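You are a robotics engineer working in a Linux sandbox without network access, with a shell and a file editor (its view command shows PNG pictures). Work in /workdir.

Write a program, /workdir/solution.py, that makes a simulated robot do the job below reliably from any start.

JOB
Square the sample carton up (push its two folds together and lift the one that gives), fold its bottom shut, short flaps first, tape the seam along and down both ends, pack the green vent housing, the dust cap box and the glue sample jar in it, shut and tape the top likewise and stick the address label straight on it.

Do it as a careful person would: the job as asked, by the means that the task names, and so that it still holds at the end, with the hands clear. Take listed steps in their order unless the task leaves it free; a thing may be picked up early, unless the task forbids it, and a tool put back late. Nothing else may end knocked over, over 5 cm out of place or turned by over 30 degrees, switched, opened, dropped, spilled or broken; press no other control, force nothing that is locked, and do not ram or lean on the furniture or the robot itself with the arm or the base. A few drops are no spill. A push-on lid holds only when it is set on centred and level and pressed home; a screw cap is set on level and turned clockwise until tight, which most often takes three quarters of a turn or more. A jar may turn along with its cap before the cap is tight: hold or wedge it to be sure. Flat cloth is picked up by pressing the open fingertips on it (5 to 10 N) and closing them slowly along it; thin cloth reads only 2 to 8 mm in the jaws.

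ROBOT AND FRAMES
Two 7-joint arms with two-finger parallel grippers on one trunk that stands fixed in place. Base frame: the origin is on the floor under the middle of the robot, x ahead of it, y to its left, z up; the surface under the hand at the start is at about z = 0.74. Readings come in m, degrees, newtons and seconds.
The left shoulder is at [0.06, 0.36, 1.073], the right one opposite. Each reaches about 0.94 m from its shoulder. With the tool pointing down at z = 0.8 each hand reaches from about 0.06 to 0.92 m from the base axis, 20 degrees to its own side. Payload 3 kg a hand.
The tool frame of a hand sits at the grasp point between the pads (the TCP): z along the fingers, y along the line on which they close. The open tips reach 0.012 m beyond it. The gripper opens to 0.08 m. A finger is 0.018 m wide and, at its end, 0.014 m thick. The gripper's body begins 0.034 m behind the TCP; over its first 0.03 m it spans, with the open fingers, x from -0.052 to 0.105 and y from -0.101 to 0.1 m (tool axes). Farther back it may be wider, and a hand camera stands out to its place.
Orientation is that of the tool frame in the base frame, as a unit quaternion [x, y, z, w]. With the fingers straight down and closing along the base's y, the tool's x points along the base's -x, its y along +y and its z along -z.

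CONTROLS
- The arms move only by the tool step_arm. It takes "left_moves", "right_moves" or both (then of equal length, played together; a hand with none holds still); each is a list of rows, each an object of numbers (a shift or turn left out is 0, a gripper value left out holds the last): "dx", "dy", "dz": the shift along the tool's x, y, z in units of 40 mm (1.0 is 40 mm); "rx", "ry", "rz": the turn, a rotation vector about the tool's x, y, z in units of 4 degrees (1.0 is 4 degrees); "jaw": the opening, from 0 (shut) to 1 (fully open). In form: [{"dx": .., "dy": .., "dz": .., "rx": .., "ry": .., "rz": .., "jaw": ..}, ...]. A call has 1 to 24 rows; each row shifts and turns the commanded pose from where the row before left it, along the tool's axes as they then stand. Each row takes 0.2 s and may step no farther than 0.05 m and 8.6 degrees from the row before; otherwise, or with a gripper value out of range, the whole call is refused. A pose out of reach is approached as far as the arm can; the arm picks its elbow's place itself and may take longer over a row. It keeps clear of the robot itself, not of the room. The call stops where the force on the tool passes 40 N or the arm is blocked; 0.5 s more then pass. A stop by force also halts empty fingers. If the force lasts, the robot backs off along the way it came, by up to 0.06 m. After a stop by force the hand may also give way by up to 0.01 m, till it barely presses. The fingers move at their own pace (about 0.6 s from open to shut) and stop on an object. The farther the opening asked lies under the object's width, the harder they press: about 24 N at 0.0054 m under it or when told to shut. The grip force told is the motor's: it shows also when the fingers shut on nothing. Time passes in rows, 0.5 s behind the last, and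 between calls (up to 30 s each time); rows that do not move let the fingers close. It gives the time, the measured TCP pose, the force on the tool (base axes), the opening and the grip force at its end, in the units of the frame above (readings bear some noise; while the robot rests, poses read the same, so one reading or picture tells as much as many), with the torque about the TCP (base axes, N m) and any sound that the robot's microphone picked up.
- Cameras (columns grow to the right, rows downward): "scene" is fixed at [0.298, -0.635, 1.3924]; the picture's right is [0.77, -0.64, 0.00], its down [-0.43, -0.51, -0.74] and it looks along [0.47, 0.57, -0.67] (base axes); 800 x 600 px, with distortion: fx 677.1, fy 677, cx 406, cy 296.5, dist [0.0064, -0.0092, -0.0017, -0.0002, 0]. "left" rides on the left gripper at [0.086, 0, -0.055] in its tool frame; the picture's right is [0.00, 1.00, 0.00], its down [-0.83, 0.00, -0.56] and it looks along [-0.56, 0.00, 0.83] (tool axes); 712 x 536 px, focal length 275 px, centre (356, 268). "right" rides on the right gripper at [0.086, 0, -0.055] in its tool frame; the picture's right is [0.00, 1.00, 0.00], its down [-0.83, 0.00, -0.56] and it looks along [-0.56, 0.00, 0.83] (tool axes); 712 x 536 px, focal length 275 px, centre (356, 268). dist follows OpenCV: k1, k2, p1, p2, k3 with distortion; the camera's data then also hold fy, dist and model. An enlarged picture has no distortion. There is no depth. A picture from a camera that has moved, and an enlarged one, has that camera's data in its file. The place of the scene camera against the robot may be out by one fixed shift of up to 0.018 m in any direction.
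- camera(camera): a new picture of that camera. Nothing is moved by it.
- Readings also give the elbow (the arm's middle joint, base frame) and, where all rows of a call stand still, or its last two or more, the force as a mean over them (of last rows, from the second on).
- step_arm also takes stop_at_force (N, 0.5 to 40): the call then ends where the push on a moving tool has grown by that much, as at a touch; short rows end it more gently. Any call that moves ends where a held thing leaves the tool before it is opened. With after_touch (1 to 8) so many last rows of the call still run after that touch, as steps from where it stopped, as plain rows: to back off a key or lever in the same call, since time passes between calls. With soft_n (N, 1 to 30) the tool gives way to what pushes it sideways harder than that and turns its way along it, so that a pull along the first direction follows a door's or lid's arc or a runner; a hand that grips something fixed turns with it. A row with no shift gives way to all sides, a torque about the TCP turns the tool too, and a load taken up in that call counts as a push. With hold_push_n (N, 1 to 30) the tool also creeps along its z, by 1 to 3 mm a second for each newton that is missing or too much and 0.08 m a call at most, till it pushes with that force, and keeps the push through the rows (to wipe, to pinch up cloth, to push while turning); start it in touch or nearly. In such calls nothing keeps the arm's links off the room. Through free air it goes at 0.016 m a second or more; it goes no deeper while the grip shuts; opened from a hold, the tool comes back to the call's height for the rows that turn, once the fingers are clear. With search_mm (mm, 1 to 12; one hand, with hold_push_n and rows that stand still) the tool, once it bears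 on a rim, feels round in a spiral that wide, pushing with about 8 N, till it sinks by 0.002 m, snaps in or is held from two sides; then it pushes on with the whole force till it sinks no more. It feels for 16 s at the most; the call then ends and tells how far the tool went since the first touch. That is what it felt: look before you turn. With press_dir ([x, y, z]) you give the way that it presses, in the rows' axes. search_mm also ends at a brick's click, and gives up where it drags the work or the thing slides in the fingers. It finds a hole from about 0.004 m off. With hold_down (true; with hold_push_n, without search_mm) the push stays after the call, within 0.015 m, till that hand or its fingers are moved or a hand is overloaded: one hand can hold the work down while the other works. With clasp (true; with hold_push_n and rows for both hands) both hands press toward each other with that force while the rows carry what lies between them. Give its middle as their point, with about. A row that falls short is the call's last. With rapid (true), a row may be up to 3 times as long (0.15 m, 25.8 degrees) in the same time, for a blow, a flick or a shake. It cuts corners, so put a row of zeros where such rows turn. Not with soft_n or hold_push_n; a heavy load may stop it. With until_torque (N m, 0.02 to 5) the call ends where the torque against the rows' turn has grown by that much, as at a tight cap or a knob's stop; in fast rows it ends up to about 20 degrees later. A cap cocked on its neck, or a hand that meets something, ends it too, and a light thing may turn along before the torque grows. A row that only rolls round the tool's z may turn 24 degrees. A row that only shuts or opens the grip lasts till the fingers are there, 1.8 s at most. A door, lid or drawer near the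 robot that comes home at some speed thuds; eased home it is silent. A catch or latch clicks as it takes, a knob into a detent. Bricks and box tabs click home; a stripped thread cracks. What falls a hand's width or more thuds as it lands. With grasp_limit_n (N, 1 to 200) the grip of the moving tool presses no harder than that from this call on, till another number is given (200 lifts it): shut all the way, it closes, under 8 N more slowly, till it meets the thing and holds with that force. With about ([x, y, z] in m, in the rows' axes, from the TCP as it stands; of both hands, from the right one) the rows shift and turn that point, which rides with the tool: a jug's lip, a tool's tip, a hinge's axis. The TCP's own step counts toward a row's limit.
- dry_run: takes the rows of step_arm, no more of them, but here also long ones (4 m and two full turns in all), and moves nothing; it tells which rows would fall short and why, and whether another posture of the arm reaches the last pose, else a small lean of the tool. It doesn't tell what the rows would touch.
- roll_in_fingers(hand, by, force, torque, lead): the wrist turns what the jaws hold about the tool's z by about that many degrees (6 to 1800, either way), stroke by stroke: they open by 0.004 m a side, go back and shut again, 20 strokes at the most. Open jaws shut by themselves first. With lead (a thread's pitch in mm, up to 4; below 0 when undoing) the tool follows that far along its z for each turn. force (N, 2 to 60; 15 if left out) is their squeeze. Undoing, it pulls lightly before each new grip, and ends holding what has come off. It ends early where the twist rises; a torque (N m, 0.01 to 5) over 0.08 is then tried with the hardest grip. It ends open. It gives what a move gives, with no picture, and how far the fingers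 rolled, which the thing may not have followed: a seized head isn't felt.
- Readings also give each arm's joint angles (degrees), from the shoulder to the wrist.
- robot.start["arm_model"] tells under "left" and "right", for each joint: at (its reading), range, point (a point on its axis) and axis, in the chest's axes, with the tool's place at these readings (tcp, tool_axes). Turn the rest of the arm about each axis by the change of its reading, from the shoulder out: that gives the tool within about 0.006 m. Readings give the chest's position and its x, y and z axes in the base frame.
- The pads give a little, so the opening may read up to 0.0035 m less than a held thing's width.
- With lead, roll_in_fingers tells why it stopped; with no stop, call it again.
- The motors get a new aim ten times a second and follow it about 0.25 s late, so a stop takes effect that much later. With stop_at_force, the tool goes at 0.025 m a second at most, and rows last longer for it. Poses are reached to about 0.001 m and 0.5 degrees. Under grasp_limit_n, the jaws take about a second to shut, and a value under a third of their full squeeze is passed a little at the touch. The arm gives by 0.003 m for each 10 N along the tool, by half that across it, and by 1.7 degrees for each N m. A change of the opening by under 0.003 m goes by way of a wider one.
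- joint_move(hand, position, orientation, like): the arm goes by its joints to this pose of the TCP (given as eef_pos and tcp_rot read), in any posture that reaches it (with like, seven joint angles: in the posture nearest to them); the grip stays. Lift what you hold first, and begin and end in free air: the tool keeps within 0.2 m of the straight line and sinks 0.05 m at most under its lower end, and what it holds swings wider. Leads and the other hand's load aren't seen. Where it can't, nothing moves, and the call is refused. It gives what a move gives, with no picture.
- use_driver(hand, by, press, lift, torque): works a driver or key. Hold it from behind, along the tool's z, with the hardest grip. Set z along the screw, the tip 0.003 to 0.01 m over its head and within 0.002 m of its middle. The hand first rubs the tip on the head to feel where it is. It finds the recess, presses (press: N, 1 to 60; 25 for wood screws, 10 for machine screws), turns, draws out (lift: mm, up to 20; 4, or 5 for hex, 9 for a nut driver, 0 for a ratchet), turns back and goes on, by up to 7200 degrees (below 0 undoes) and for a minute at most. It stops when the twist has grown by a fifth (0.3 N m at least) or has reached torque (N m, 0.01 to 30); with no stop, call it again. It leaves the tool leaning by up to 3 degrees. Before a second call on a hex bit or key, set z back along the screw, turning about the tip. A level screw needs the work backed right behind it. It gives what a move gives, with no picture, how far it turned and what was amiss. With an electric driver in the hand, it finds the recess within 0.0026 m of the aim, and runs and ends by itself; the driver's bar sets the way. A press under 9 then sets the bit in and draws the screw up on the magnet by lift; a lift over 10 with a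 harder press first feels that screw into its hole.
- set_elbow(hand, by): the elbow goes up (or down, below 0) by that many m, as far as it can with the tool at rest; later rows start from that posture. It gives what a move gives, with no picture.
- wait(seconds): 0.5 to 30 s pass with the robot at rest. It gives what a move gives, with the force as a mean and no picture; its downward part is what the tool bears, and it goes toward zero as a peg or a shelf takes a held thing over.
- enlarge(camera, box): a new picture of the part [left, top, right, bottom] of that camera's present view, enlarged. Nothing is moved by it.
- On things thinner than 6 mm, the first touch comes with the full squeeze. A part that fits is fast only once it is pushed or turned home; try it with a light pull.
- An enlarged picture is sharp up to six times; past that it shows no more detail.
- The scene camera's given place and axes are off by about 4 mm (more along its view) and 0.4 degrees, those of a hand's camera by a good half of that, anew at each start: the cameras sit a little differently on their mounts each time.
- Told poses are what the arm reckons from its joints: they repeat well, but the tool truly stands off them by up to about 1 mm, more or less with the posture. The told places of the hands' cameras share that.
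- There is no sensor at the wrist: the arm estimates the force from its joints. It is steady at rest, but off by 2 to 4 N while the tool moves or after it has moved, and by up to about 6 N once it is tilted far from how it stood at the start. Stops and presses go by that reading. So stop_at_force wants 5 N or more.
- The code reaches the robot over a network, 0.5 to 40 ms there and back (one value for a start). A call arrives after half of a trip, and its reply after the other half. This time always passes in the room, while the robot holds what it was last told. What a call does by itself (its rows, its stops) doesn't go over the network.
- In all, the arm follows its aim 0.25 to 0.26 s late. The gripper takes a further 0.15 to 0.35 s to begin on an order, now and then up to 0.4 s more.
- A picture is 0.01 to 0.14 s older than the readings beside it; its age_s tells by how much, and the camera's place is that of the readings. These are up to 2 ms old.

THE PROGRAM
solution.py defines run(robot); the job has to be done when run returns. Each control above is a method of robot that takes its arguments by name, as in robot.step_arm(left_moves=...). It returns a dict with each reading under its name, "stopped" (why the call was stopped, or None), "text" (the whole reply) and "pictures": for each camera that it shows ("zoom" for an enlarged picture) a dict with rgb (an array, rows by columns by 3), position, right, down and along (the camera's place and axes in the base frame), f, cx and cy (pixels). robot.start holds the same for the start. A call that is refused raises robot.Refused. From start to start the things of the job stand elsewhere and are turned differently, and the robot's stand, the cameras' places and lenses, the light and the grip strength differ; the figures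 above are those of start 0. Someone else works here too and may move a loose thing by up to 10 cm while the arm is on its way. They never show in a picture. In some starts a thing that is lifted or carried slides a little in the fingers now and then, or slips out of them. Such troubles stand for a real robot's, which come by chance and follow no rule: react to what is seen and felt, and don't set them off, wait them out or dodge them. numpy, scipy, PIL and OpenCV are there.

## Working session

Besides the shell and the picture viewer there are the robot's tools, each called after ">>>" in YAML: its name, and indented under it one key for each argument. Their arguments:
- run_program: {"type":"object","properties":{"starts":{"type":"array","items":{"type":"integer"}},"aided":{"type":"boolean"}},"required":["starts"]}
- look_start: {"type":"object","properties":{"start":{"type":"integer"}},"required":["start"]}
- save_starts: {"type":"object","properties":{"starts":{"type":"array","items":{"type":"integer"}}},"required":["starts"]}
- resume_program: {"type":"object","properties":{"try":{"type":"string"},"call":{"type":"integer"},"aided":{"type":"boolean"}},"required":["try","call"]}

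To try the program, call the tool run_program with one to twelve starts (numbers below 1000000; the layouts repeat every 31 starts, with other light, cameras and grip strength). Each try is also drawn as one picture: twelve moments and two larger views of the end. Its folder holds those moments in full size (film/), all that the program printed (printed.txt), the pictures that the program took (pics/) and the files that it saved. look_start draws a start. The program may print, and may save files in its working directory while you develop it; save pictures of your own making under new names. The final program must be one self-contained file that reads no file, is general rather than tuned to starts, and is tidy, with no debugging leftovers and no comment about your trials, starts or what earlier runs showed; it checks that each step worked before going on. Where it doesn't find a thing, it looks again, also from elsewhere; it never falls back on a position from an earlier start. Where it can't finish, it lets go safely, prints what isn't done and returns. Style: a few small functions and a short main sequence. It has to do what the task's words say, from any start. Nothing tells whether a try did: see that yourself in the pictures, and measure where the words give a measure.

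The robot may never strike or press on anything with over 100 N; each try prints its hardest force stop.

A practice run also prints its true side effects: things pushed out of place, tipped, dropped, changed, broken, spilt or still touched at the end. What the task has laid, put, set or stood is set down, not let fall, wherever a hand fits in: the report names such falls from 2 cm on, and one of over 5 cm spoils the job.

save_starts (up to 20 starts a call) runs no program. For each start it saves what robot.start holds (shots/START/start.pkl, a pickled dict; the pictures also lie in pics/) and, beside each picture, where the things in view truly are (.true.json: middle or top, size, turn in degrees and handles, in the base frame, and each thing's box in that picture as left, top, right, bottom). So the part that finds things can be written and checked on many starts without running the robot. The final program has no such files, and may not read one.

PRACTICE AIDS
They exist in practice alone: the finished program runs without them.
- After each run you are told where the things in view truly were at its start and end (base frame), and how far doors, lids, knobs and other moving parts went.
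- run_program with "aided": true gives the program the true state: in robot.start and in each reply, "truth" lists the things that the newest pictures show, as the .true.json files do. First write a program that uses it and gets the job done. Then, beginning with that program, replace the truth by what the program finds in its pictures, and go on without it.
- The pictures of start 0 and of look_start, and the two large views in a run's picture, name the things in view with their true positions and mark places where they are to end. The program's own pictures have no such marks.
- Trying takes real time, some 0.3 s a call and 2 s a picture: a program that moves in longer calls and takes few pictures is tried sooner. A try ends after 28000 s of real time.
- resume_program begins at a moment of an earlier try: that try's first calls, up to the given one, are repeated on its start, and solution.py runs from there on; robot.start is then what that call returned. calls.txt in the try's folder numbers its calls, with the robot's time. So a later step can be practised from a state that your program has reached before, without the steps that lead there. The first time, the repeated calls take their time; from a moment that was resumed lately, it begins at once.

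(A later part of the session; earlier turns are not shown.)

```bash
cd /workdir && ls && wc -l src/*.py && cat mk rs
```

```text
__pycache__
bak
dev
fl
lg
mk
mo
mo2
pics
pr
rs
runs
shots
sm
solution.py
src
start0
tl
v
  277 src/a_base.py
  358 src/b_see.py
  796 src/c_job.py
 1431 total
#!/bin/bash
# mk aid|see [extra dev files] ; env PRE = python appended
cd /workdir; m=$1; shift
if [ $m = aid ]; then cat src/a_base.py src/c_job.py dev/log.py dev/aid.py "$@"; else cat src/a_base.py src/b_see.py src/c_job.py dev/log.py "$@"; fi > solution.py
echo "$PRE" >> solution.py; python3 -m py_compile solution.py
#!/usr/bin/env python3
# rs run stepno|@call [last] [mode] [extra files]: builds solution.py to resume that run; prints the call number
import sys, glob, re, pickle, os, subprocess
os.chdir('/workdir'); a = sys.argv[1:] + ['99', 'see'][len(sys.argv) - 3:]; D = sorted(glob.glob(f'runs/{a[0]}*'))[0]
names = ['find', 'clear', 'square', 'fold the b', 'tape the b', 'turn', 'pack', 'fold the t', 'tape the t', 'stick']
rows = [(int(re.search(r'call (\d+)', l)[1]), next(i for i, n in enumerate(names) if l[3:].startswith(n)), l[l.index('{'):].strip()) for l in open(D + '/log.txt') if l.startswith('==')]
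if a[1][0] == '@': call = int(a[1][1:]); _, n, bench = [r for r in rows if r[0] <= call][-1]
else: call, n, bench = [r for r in rows if r[1] == int(a[1])][0]
A = pickle.load(open(D + '/aims.pkl', 'rb')); aim = A[max(k for k in A if k <= call)]
subprocess.run(['./mk', *a[3:]], env={**os.environ, 'PRE': f"FIRST,LAST,BASE={n},{a[2]},{call};BENCH={bench};AIM={aim};CAL={A.get(-1)}\n" + os.environ.get('PRE', '')}); print(D, 'call', call)
```

```bash
cd /workdir && cat src/a_base.py
```

```text
"""Sets the sample carton up, packs it, tapes it and labels it.

Poses are 4x4 matrices in the base frame; lengths are in metres and angles in degrees.
A thing's pose lies on the table under its middle.
"""
from contextlib import suppress
from itertools import product

import cv2
import numpy as np
from scipy import ndimage
from scipy.spatial.transform import Rotation


# Geometry

def sin(angle):
    return np.sin(np.radians(angle))


def cos(angle):
    return np.cos(np.radians(angle))


def wrap(angle, period=360):
    return (angle + period / 2) % period - period / 2


def at(x=0.0, y=0.0, z=0.0):
    pose = np.eye(4)
    pose[:3, 3] = x, y, z
    return pose


def turn(vector):
    pose = np.eye(4)
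    pose[:3, :3] = cv2.Rodrigues(np.radians(vector))[0]
    return pose


def rx(angle):
    return turn([angle, 0, 0])


def ry(angle):
    return turn([0, angle, 0])


def rz(angle):
    return turn([0, 0, angle])


def relative(origin, pose):
    return np.linalg.inv(origin) @ pose


def transform(pose, points):
    return np.asarray(points) @ pose[:3, :3].T + pose[:3, 3]


def bearing(vector):
    return np.degrees(np.arctan2(vector[1], vector[0]))


def heading(pose):
    """The turn of a pose about the vertical, whatever its tilt."""
    return bearing([pose[0, 0] + pose[1, 1], pose[1, 0] - pose[0, 1]])


def difference(start, end):
    """The shift and the rotation vector from one pose to another, in the axes of the first."""
    step = relative(start, end)
    return step[:3, 3], Rotation.from_matrix(step[:3, :3]).as_rotvec(degrees=True)


def near(one, other, distance, angle):
    shift, spin = difference(one, other)
    return np.linalg.norm(shift) <= distance and np.linalg.norm(spin) <= angle


def blend(start, end, part):
    shift, spin = difference(start, end)
    return start @ at(*shift * part) @ turn(spin * part)


def sweep(first, last, step=5):
    return np.linspace(first, last, int(np.ceil(abs(last - first) / step)) + 1)


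def lattice(low, high, step=0.012):
    return np.array(list(product(*(sweep(a, b, step) for a, b in zip(low, high)))))


def clearance(points, boxes):
    """The least distance from the points to boxes given as (pose, size); below zero inside one."""
    least = 1.0
    for pose, size in boxes:
        beyond = abs(transform(np.linalg.inv(pose), points)) - np.multiply(size, (0.5, 0.5, 1))
        least = min(least, (np.linalg.norm(np.maximum(beyond, 0), axis=1) + np.minimum(beyond.max(1), 0)).min())
    return least


# The robot, the bench and the things of the job

TABLE = 0.74
DOWN = ry(180)
TIP = 0.012
OPEN = 0.08
CAMERA = (0.086, 0.0, -0.055)
ABOVE_ALL = TABLE + 0.30

HALF_LENGTH, HALF_WIDTH, WALL, FLAP = 0.12, 0.08, 0.10, 0.08
RIM_INVERTED, RIM_UPRIGHT = 0.178, 0.099
LONG_CREASE, LID = 0.004, 0.006
UPRIGHT, FLARED, SHUT = 0, -51, 90
TAPE, FAR_TAIL, NEAR_TAIL = 0.048, 0.045, 0.042
WORK = at(0.645, -0.16, TABLE) @ rz(70)

HOUSING, BOX, JAR = "vent housing", "dust cap box", "glue jar"
FLAT, CARTON, GUN, LABEL, NEIGHBOUR = "flat carton", "carton", "tape gun", "label", "next workplace"
GOODS = {HOUSING: (0.11, 0.054, 0.03), BOX: (0.09, 0.05, 0.036), JAR: (0.047, 0.047, 0.045)}
GRIP_HEIGHT = {HOUSING: 0.026, BOX: 0.033, JAR: 0.036}
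GUN_LEAN = 11
GUN_GRIP = at(-0.076, -0.025, 0.031) @ ry(-GUN_LEAN) @ DOWN
FEEDER_HEIGHT = 0.075


class Failed(Exception):
    """A step did not have the result that it should have."""


def require(condition, complaint):
    if not condition:
        raise Failed(complaint)


# Moving

class Hand:
    """One arm; side is 1 for the left and -1 for the right."""

    def __init__(self, arms, name, side):
        self.arms, self.name, self.side = arms, name, side
        self.shoulder = np.array([0.06, 0.36 * side, 1.073])
        self.aim, self.camera, self.gain = self.pose(), CAMERA, 1.0

    def read(self, what):
        return self.arms.reply[f"{self.name}_{what}"]

    def pose(self):
        return at(*self.read("eef_pos")) @ turn(Rotation.from_quat(self.read("tcp_rot")).as_rotvec(degrees=True))

    def lag(self):
        """How far something holds the hand off its aim."""
        return self.pose()[:3, 3] - self.aim[:3, 3]

    def winding(self, pose):
        """How far the wrist is turned from the middle of its range at this pose."""
        return wrap(heading(pose @ DOWN) - bearing(pose[:3, 3] - self.shoulder) + 45 * self.side)

    def reach_to_spare(self, pose):
        x, y, z = transform(np.linalg.inv(pose), self.shoulder)
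        return 0.712 - np.hypot(np.hypot(x, y) - 0.088, z + 0.207)

    def within_reach(self, pose):
        """The pose, drawn toward the shoulder if the arm would be stretched there."""
        while self.reach_to_spare(pose) < 0.01:
            pose = at(*(self.shoulder - pose[:3, 3])[:2] / 150) @ pose
        return pose

    def route(self, goal, height):
        """Up, across and down, with the wrist turning the way that its range allows."""
        start, end = (at(z=max(0, height - pose[2, 3])) @ pose for pose in (self.aim, goal))
        first, last = self.winding(start), self.winding(end)
        middle = blend(start, end, 0.5)
        if abs(last - first) > 120:
            middle = at(*middle[:3, 3]) @ rz(heading(start @ DOWN) + (last - first) / 2) @ DOWN
        return [*map(self.within_reach, (start, middle, end)), goal]

    def move(self, *poses, **options):
        return self.arms.play({self: poses}, **options)

    def travel(self, goal, height=ABOVE_ALL, **options):
        self.move(*self.route(goal, height), **options)
        self.settle()

    def lower_to(self, pose):
        """Comes straight down to a pose; tells whether it got there without a touch."""
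        above = at(z=(self.aim - pose)[2, 3] * 0.8) @ pose
        return not self.move(above, pose, step=0.005, hold=1, stop_at_force=10) or near(self.aim, pose, 0.004, 3)

    def settle(self):
        """In free air: counts the next move from where the hand really is."""
        self.aim = self.pose()

    def grip(self, width):
        self.move(self.aim, jaw=width)
        return self.read("opening")

    def park(self):
        self.travel(at(0.52, 0.54 * self.side - 0.02, 1.06) @ rz(-45 * self.side) @ DOWN)

    def rows(self, poses, jaw):
        rows = []
        for pose in poses:
            shift, spin = difference(self.aim, pose)
            row = dict(zip(("dx", "dy", "dz", "rx", "ry", "rz"), np.r_[shift / 0.04, spin / 4].round(6).tolist()))
            rows.append(row if jaw is None else {**row, "jaw": min(1.0, float(jaw) / OPEN)})
            self.aim = pose
        return rows

    def look(self):
        return View(self.arms.robot.camera(camera=self.name)["pictures"][self.name], self)


class Arms:
    """Both arms, with the robot's latest reply and the sounds that it has heard."""

    def __init__(self, robot):
        self.robot, self.reply, self.heard = robot, robot.start, ""
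        self.hands = self.left, self.right = Hand(self, "left", 1), Hand(self, "right", -1)

    def other(self, hand):
        return self.right if hand is self.left else self.left

    def play(self, paths, jaw=None, step=0.045, hold=0, **options):
        """Takes the hands through their poses together; tells whether a touch ended the move."""
        current, track = [hand.aim for hand in paths], []
        for goals in zip(*paths.values()):
            gaps = [difference(a, b) for a, b in zip(current, goals)]
            count = int(max(max(np.linalg.norm(s) / step, np.linalg.norm(r) / 8) for s, r in gaps) + 0.999)
            track += [[blend(a, b, (i + 1) / count) for a, b in zip(current, goals)] for i in range(count)]
            current = goals
        track += [current] * max(hold, not track)
        for i in range(0, len(track), 24):
            moves = {f"{hand.name}_moves": hand.rows(poses, jaw) for hand, poses in zip(paths, zip(*track[i:i + 24]))}
            self.reply = self.robot.step_arm(**moves, **options)
            text, stopped = self.reply["text"], self.reply["stopped"]
            self.heard += "".join(line for line in text.splitlines() if line.startswith("heard"))
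            if stopped or "out of reach" in text:
                for hand in paths:
                    hand.settle()
                require(stopped and "as was asked" in stopped, stopped or "a pose is out of reach")
                return True
        return False

    def both(self, pose_of, *stations, **options):
        """Moves both hands through pose_of(side, *station) for each station."""
        return self.play({hand: [pose_of(hand.side, *s) for s in stations] for hand in self.hands}, **options)

    def travel(self, pose_of, station, height=ABOVE_ALL, **options):
        """Takes both hands to a station; they keep apart while they turn."""
        left, right = (hand.route(pose_of(hand.side, *station), height) for hand in self.hands)

        def apart(route, other):
            gaps = [a[:2, 3] - b[:2, 3] for a, b in zip(route[:3], other)]
            wide = [at(*gap * max(0, 0.155 / np.linalg.norm(gap) - 0.5)) @ pose for gap, pose in zip(gaps, route)]
            return route[:1] + wide + route[2:]

        self.play({self.left: apart(left, right), self.right: apart(right, left)}, **options)
        for hand in self.hands:
            hand.settle()

    def wait(self, seconds):
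        self.reply = self.robot.wait(seconds=seconds)


def abreast(side, tilt, edge=0.009):
    """Both fingertips side by side along x, one of their edges at the origin; the hand leans toward side * y."""
    return rx(-side * tilt) @ rz(-side * 90) @ DOWN @ at(edge, 0, -TIP)


def viewpoint(target, towards, distance, slant=20):
    """The hand pose whose camera sees the target from a distance, slant degrees off the vertical."""
    return at(*target) @ rz(towards) @ ry(-slant) @ at(z=distance) @ ry(20) @ DOWN @ at(*np.negative(CAMERA))
```

```bash
cd /workdir && cat src/b_see.py
```

```text
# Seeing

OWN_FINGERS = [[(x, side * y, z) for x, (y, z) in product((-0.014, 0.014), ((0.035, 0.016), (0.054, 0.016), (0.035, -0.04), (0.074, -0.04)))]
               for side in (-1, 1)]
PAD_BORDER = np.vstack([lattice((0.0088, 0.0489, -0.003), (0.0088, 0.0489, 0.008), 0.001),
                        lattice((-0.007, 0.0489, -0.0044), (0.007, 0.0489, -0.0044), 0.001)])
WOOD = np.array([150, 116, 78])


def ramp(values, none, full):
    return np.clip((values - none) / (full - none), 0, 1)


def colours(rgb):
    """How much each pixel is of each colour, from 0 to 1."""
    r, g, b = np.log((rgb + 4) / float(WOOD[1])).transpose(2, 0, 1)
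    white = ramp(r - b, 0.45, 0.25) * ramp(g, -0.25, 0.05) * ramp(r - g, -0.1, -0.05)
    magenta = ramp(r - g, 0.35, 0.65) * ramp(b - g, 0.03, 0.18)
    return {"green": ramp(abs(r - g + 0.2), 0.32, 0.16) * ramp(2 * g - r - b, 0.08, 0.18),
            "white": white, "magenta": magenta,
            "red": ramp(r - g, 0.6, 0.85) * ramp(abs(b - g + 0.15), 0.4, 0.28),
            "black": ramp(g, -0.45, -0.8) * ramp(abs(r - b), 0.55, 0.35),
            "brown": ramp(r - b, 0.3, 0.45),
            "orange": ramp(r - g, 0.3, 0.38) * ramp(b - g, -0.1, -0.25)}


def edge_field(rgb):
    """The colour gradient with its angle doubled, so that its sign drops out, and its length levelled off at 1."""
    smooth = cv2.GaussianBlur(np.log(rgb + 12), (0, 0), 0.9)
    du, dv = (cv2.Sobel(smooth, -1, *order) / 8 for order in ((1, 0), (0, 1)))
    return np.dstack([(du * du - dv * dv).sum(2), (2 * du * dv).sum(2)]) / ((du * du + dv * dv).sum(2, keepdims=True) + 0.0025)


class View:
    """A picture of a hand's camera, taken with open fingers."""

    def __init__(self, picture, hand):
        self.axes = np.array([picture[axis] for axis in ("right", "down", "along")])
        self.origin = transform(hand.pose(), hand.camera)
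        self.focus, self.centre = picture["f"], np.array([picture["cx"], picture["cy"]]) - 0.5
        self.rgb = cv2.GaussianBlur(np.float32(picture["rgb"] * hand.gain), (0, 0), 0.7)
        self.free = np.zeros(self.rgb.shape[:2], np.float32)
        self.free[:-60] = 1
        for finger in OWN_FINGERS:
            cv2.fillConvexPoly(self.free, cv2.convexHull(np.int32(self.pixels(transform(hand.pose(), finger)))), 0)
        self.colours = {name: ndimage.grey_closing(share, 7) * self.free for name, share in colours(self.rgb).items()}
        self.edges = edge_field(self.rgb) * self.free[..., None]

    def pixels(self, points):
        seen = (points - self.origin) @ self.axes.T
        return np.float32(self.focus * seen[..., :2] / np.maximum(seen[..., 2:], 0.005) + self.centre)

    def sample(self, image, points):
        """The image's values at a two-dimensional array of points."""
        return cv2.remap(image, self.pixels(points), None, cv2.INTER_LINEAR)

    def edge_along(self, points, onward, blur):
        """How clearly (up to 1) an edge runs from each of the points toward its onward point."""
        u, v = np.moveaxis(self.pixels(onward) - self.pixels(points), 2, 0)
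        seen = self.sample(cv2.GaussianBlur(self.edges, (0, 0), blur), points)
        return (seen[..., 0] * (v * v - u * u) - seen[..., 1] * 2 * u * v) / (u * u + v * v + 0.1)


def best_fit(score, spans, finest):
    """The parameters within their spans that score best, and their score; score takes one row for each candidate."""
    best, steps, reach = np.zeros(len(spans)), np.divide(spans, 6), 6
    while True:
        candidates = best + steps * np.array(list(product(range(-reach, reach + 1), repeat=len(spans))))
        scores = score(candidates)
        best = candidates[scores.argmax()]
        if steps[0] <= finest:
            return best, scores.max()
        steps, reach = steps / 2, 3


def calibrate(hand):
    """Finds the camera's true place from the pads' borders, and its colour cast from the wooden top."""
    view = hand.look()
    pads, fingers = (np.vstack([(PAD_BORDER + (0, shift, 0)) * (1, side, 1) for side in (-1, 1)]) for shift in (-0.0007, 0.0007))

    def contrast(shifts):
        light, dark = (view.sample(view.rgb.min(2), transform(hand.pose(), points - shifts[:, None])) for points in (fingers, pads))
        return np.tanh((light - dark) / 100).mean(1)

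    hand.camera = hand.camera + best_fit(contrast, (0.009, 0.009, 0.009), 0.0002)[0]
    table = view.sample(view.rgb * view.free[..., None], lattice((0.55, -0.9, TABLE), (0.95, 0.3, TABLE))[None])[0]
    hand.gain = WOOD / np.median(table[table[:, 0] > 1.4 * table[:, 2] + 1], axis=0)


def wire(*corners):
    """Points along a chain of corners, each paired with a point a little farther along."""
    lines = [np.linspace(a, b, 3 + int(np.linalg.norm(np.subtract(b, a)) / 0.016)) for a, b in zip(corners, corners[1:])]
    return np.vstack([np.stack([line[1:-1], line[2:]], axis=1) for line in lines])


def rectangle(length, width, z, x=0.0, y=0.0):
    """Points on its outline and their outward normals."""
    along = np.linspace(-0.42, 0.42, 7)
    marks = [((t, side / 2), (0, side)) for t, side in product(along, (-1, 1))]
    marks += [((side / 2, t), (side, 0)) for t, side in product(along[1:-1], (-1, 1))]
    return np.array([[(x + u * length, y + v * width, z), (*normal, 0)] for (u, v), normal in marks])


def circle(radius, z):
    return np.array([[(radius * cos(a), radius * sin(a), z), (cos(a), sin(a), 0)] for a in range(0, 360, 15)])


def polygon(z, *corners):
    sides = wire(*((x, y, z) for x, y in (*corners, corners[0])))
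    outward = np.cross(sides[:, 1] - sides[:, 0], (0, 0, 1))
    return np.stack([sides[:, 0], outward / np.linalg.norm(outward, axis=1, keepdims=True)], axis=1)


def block(colour, length, width, height):
    return range(0, 180, 12), [(colour, rectangle(length, width, height), rectangle(length, width, 0.001))]


def raised_handle(pitch):
    return rectangle(0.128, 0.034, 0.0375, -0.125) @ ry(pitch)[:3, :3].T + [(0, 0, 0.054), (0, 0, 0)]


# For each thing: the headings to try, and its coloured parts, each with the outlines of its top and perhaps its foot
LOOKS_LIKE = {
    HOUSING: (range(0, 180, 12), [("green", rectangle(0.095, 0.044, 0.028), rectangle(0.11, 0.054, 0.002))]),
    BOX: (range(0, 360, 12), [("magenta", rectangle(0.089, 0.0098, 0.036, y=0.0196)),
                              ("white", rectangle(0.089, 0.039, 0.036, y=-0.005), rectangle(0.089, 0.049, 0.001))]),
    JAR: ([0], [("black", circle(0.0225, 0.044), circle(0.0228, 0.034))]),
    GUN: (range(0, 360, 6), [("red", circle(0.036, 0.054)),
                              ("red", rectangle(0.128, 0.022, 0.044, -0.125, -0.0265), rectangle(0.128, 0.022, 0.014, -0.125, -0.0265))]),
    LABEL: (range(-72, 73, 12), [("white", rectangle(0.115, 0.077, FEEDER_HEIGHT))])}

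# The other ways in which a thing may lie after a fall
LIE, UPTURNED, ON_SIDE, ON_END = "lie", "upturned", "on its side", "on its end"
FALLEN = {
    (HOUSING, UPTURNED): block("green", 0.11, 0.054, 0.03), (HOUSING, ON_SIDE): block("green", 0.103, 0.031, 0.05),
    (BOX, UPTURNED): block("white", 0.089, 0.049, 0.036), (BOX, ON_SIDE): block("white", 0.089, 0.035, 0.05),
    (BOX, ON_END): block("white", 0.049, 0.035, 0.09),
    (JAR, UPTURNED): ([0], [("orange", circle(0.0225, 0.045))]),
    (JAR, ON_SIDE): (range(0, 360, 15), [("white", rectangle(0.02, 0.045, 0.03, -0.005)), ("black", rectangle(0.012, 0.046, 0.03, 0.0165))]),
    (GUN, UPTURNED): (range(0, 360, 6), [("white", polygon(0.057, (-0.073, -0.014), (0.027, -0.014), (0.108, 0.06), (-0.072, 0.04))),
                                         ("red", rectangle(0.116, 0.022, 0.044, -0.131, 0.0265), rectangle(0.116, 0.022, 0.014, -0.131, 0.0265))]),
    (GUN, ON_SIDE): (range(0, 360, 6), [("orange", rectangle(0.108, 0.048, 0.06), rectangle(0.108, 0.048, 0.1)),
                                        ("red", raised_handle(-21), raised_handle(52))])}


def placed(points, candidates):
    """The points of a thing for each candidate (x, y, heading) of its place."""
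    x, y, angle = candidates.T[:, :, None]
    u, v, z = points.T
    return np.stack([x + u * cos(angle) - v * sin(angle), y + u * sin(angle) + v * cos(angle), z + 0 * x], axis=2)


def locate(view, name, lie, span, level=TABLE):
    """How well (0 to 1) the thing's outlines fit where they fit best within a span of y, and its pose there."""
    headings, parts = FALLEN[name, lie] if lie else LOOKS_LIKE[name]

    def fit(candidates, band):
        def stands_out(colour, outline):
            inner, outer = (view.sample(view.colours[colour], placed(outline[:, 0] + way * outline[:, 1] + (0, 0, level), candidates))
                            for way in (-band, band))
            return inner * (1 - outer)

        return np.mean([np.max([stands_out(colour, outline) for outline in outlines], 0).mean(1) for colour, *outlines in parts], 0)

    colour, outline = parts[0][:2]
    spots = lattice((0.53, span[0], level + outline[0, 0, 2]), (0.98, span[1], level + outline[0, 0, 2]), 0.008)
    spots = spots[view.sample(cv2.dilate(view.colours[colour], np.ones((131 if colour == "magenta" else 7,) * 2)), spots[None])[0] > 0.5]
    if not len(spots):
        return 0, at()
    candidates = [spots * (1, 1, 0) + (0, 0, angle) for angle in headings]
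    start = np.vstack(candidates)[np.argmax([fit(some, 0.006) for some in candidates])]
    shift, _ = best_fit(lambda shifts: sum(fit(start + shifts, band) for band in (0.001, 0.0025, 0.004)), (0.012, 0.012, 12), 0.0003)
    x, y, angle = start + shift
    return fit(np.array([(x, y, angle)]), 0.005)[0], at(x, y, level) @ rz(angle)


def mirrored(points, *axes):
    for axis in axes:
        points = np.vstack([points, points * (1 - 2 * np.eye(3)[axis])])
    return points


def flat_edges():
    outline = wire((0, 0.12, 0.008), (0.128, 0.12, 0.008), (0.131, -0.28, 0.008), (0, -0.28, 0.008))
    creases = wire((0.047, 0.12, 0.009), (0.047, -0.042, 0.009)), wire((0.051, -0.28, 0.009), (0.051, -0.042, 0.009), (0, -0.042, 0.009))
    return mirrored(np.vstack([outline, *creases, *[wire((0.05, -0.042, 0.008), (0.13, -0.042, 0.008))] * 5]), 0)


def carton_edges(rim, flap):
    """The standing carton with its long flaps bent inward by an angle; at SHUT it is taped."""
    x, y, crease = HALF_WIDTH + 0.002, HALF_LENGTH + 0.002, rim + LONG_CREASE
    body = [wire((x, 0, 0), (x, y, 0), (0, y, 0)), wire((x, y, 0), (x, y, crease), (x, 0, crease))]
    if flap == SHUT:
        top = [wire((x, y, crease), (0, y, crease)), wire((TAPE / 2, 0, rim + LID), (TAPE / 2, y, rim + LID))]
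    else:
        tip, height = x - FLAP * sin(flap), crease + FLAP * cos(flap)
        top = [wire((x, y, rim), (x, y, rim + FLAP), (0, y, rim + FLAP)), wire((x, y, crease), (tip, y - 0.004, height), (tip, 0, height))]
    return mirrored(np.vstack(body + top), 0, 1)


def fit_edges(views, edges, guess, spans):
    """How well (0 to about 1) a wire frame lies on the pictures' edges where it fits best, and its pose there."""
    def fit(shifts, blur):
        points, onward = (placed(edges[:, i] + (0, 0, TABLE), origin + shifts) for i in (0, 1))
        return np.mean([view.edge_along(points, onward, blur).mean(1) for view in views], 0)

    origin = np.r_[guess[:2, 3], heading(guess)]
    shifts = lattice(np.negative(spans) / (1, 1, 500), np.divide(spans, (1, 1, 500)), 0.008) * (1, 1, 500)
    scores = np.hstack([fit(some, 3) for some in np.array_split(shifts, 12)])
    options = [(start, *best_fit(lambda more: fit(start + more, 1.2), (0.009, 0.009, 4.5), 0.0004)) for start in shifts[scores.argsort()[-3:]]]
    start, more, score = max(options, key=lambda option: option[2])
    x, y, angle = origin + start + more
    return score / 0.45, at(x, y, TABLE) @ rz(angle)


# Finding the things and checking the work

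SURE, LIKELY, POSSIBLE = 0.85, 0.72, 0.45


def surest(sightings):
    return max(sightings, key=lambda sighting: sighting[0])


def lies(name):
    return [None, *(lie for other, lie in FALLEN if other == name)]


def sight(view, bench, name, lie=None):
    if name == FLAT:
        return fit_edges([view], flat_edges(), at(0.69, bench[FLAT][1, 3] if FLAT in bench else -0.22), (0.15, 0.2, 56))
    return locate(view, name, lie, (-0.92, -0.18) if name == GUN else (-0.18, bench[NEIGHBOUR][1, 3] + 0.07))


def look_at(hand, target, towards, distance, slant=20):
    hand.travel(hand.within_reach(viewpoint(target[:3, 3], towards * hand.side, distance, slant)), TABLE + 0.24, jaw=OPEN)
    return hand.look()


def find(bench, name, hand):
    """Looks for a thing from where the hand is and, if need be, from round its last place."""
    last, lie = bench[name], bench.get((name, LIE))
    score, pose = sight(hand.look(), bench, name, lie)
    if score < (POSSIBLE if near(last, pose, 0.008, 180) else SURE):
        for y, towards in ((0, -20), (-0.1, -60), (0.1, 20)):
            target, distance = (pose, 0.28) if score > POSSIBLE and not y else (at(y=y * hand.side) @ last, 0.36)
            score, pose = surest([(score, pose), sight(look_at(hand, target, towards, distance), bench, name, lie)])
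            if score > SURE:
                break
        require(score > LIKELY, f"the {name} is not to be seen")
    turned = 0 if name == JAR else wrap(heading(pose) - heading(last), 180 if name in GOODS else 360)
    bench[name] = at(*pose[:3, 3]) @ rz(heading(last) + turned)
    return bench[name]


def find_fallen(bench, name, hand):
    """Looks for a thing whichever way it lies, at last from straight above; gives its lie."""
    def sighting(target, towards, slant):
        view = look_at(hand, target, towards, 0.35, slant)
        return surest((*sight(view, bench, name, lie), lie) for lie in lies(name))

    middle = 0.33 * hand.side - 0.17
    score, pose, lie = surest(sighting(at(0.74, middle + y, TABLE), -30, 15) for y in (-0.08, 0.08))
    for towards in (-110, -70):
        require(score > 0.2, f"the {name} is not on the table")
        score, pose, lie = sighting(pose, towards, 0)
    require(score > POSSIBLE, f"the {name} is not to be seen")
    bench[name], bench[name, LIE] = pose, lie
    return lie


def survey(arms, bench):
    """Finds where the wooden top ends and where the things of the job lie."""
    arms.travel(lambda side: viewpoint((0.72, 0.23 * side - 0.13, TABLE), 0, 0.4), (), jaw=OPEN)
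    for hand in arms.hands:
        calibrate(hand)
    left, right = (hand.look() for hand in arms.hands)
    top = np.array([lattice((0.56, y, TABLE), (0.86, y, TABLE)) for y in sweep(0.1, 0.6, 0.003)])
    bench[NEIGHBOUR] = at(*top[np.cumsum(left.sample(left.colours["brown"], top).mean(1) - 0.3).argmax()].mean(0))
    for name in (*GOODS, LABEL, FLAT, GUN):
        hand, view = (arms.right, right) if name in (FLAT, GUN) else (arms.left, left)
        score, bench[name] = sight(view, bench, name)
        if score < SURE:
            bench[name] = at(0.75, {FLAT: -0.22, GUN: -0.6}.get(name, 0.08), TABLE)
            arms.other(hand).park()
            find(bench, name, hand)


def find_carton(arms, bench, rim, flap):
    """Looks at the standing carton from both sides; it is sought near its last place first."""
    last, edges = bench[CARTON], carton_edges(rim, flap)
    for towards in (65, 80, 50):
        arms.travel(lambda side: viewpoint(transform(last, (0, 0, rim)), -towards * side, 0.38, 36), (), jaw=OPEN)
        views = [hand.look() for hand in arms.hands]
        score, pose = fit_edges(views, edges, last, (0.04, 0.04, 12))
        stayed = score > POSSIBLE and near(last, pose, 0.012, 4)
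        if not stayed:
            score, pose = fit_edges(views, edges, last, (0.13, 0.13, 36))
        if stayed or score > 0.6:
            bench[CARTON] = pose
            return pose
    raise Failed("the carton is not to be seen standing as it should")


def find_inside(bench, name, hand):
    """Tells whether a good is seen in the open carton."""
    for towards in (50, 90, 10):
        view = look_at(hand, WORK @ at(z=0.03), towards, 0.3, 5)
        score, pose = surest(locate(view, name, lie, WORK[1, 3] + (-0.11, 0.11), TABLE + LID) for lie in lies(name))
        if score > POSSIBLE and is_inside(pose):
            bench[name] = pose
            return True
    return False


def is_inside(pose):
    return all(abs(relative(WORK, pose)[:2, 3]) < (HALF_WIDTH, HALF_LENGTH))


def short_flap_angle(hand, crease):
    """How far the short flap under the hand is bent inward."""
    angles = sweep(0, 120, 2)
    edges = mirrored(wire((HALF_WIDTH - 0.003, 0, 0), (HALF_WIDTH - 0.003, 0, FLAP), (0, 0, FLAP)), 0)
    flaps = np.array([transform(crease @ at(y=hand.side * HALF_LENGTH) @ rx(hand.side * angle), edges) for angle in angles])
    return angles[hand.look().edge_along(flaps[:, :, 0], flaps[:, :, 1], 2).mean(1).argmax()]


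def tape_cover(views, lid):
    """The shares of the seam and of the two ends that are seen under tape from these ends."""
    def cover(view, points):
        return view.sample(view.colours["orange"], transform(lid, points)[None])

    seam = lattice((-0.016, 0.005 - HALF_LENGTH, 0), (0.016, HALF_LENGTH - 0.005, 0), 0.004)
    end = lattice((-0.016, HALF_LENGTH + 0.003, -0.054), (0.016, HALF_LENGTH + 0.003, -0.006), 0.004)
    left, right = views
    return np.maximum(cover(left, seam), cover(right, seam)).mean(), cover(left, end).mean(), cover(right, end * (1, -1, 1)).mean()


def check_tape(arms, lid):
    def before_end(side):
        hand = arms.left if side > 0 else arms.right
        return hand.within_reach(viewpoint(transform(lid, (0, side * HALF_LENGTH, -LID)), -20 if side > 0 else 125, 0.2, 48))

    arms.travel(before_end, (), lid[2, 3] + 0.094, jaw=OPEN)
    require(min(tape_cover([hand.look() for hand in arms.hands], lid)) > 0.85, "the tape does not cover the seam and both ends")


def label_on_feeder(hand, label):
    view = hand.look()
    return view.sample(view.colours["white"], transform(label, lattice((-0.01, -0.03, 0), (0.05, 0.03, 0)))[None]).mean() > 0.4


def check_label(hand, label):
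    hand.travel(viewpoint(label[:3, 3], 70, 0.2), TABLE + 0.2, jaw=OPEN)
    score, pose = locate(hand.look(), LABEL, None, label[1, 3] + (-0.1, 0.1), label[2, 3] - FEEDER_HEIGHT)
    require(score > POSSIBLE and abs(wrap(heading(pose) - heading(label), 180)) < 8, "the label does not lie straight on the carton")
```

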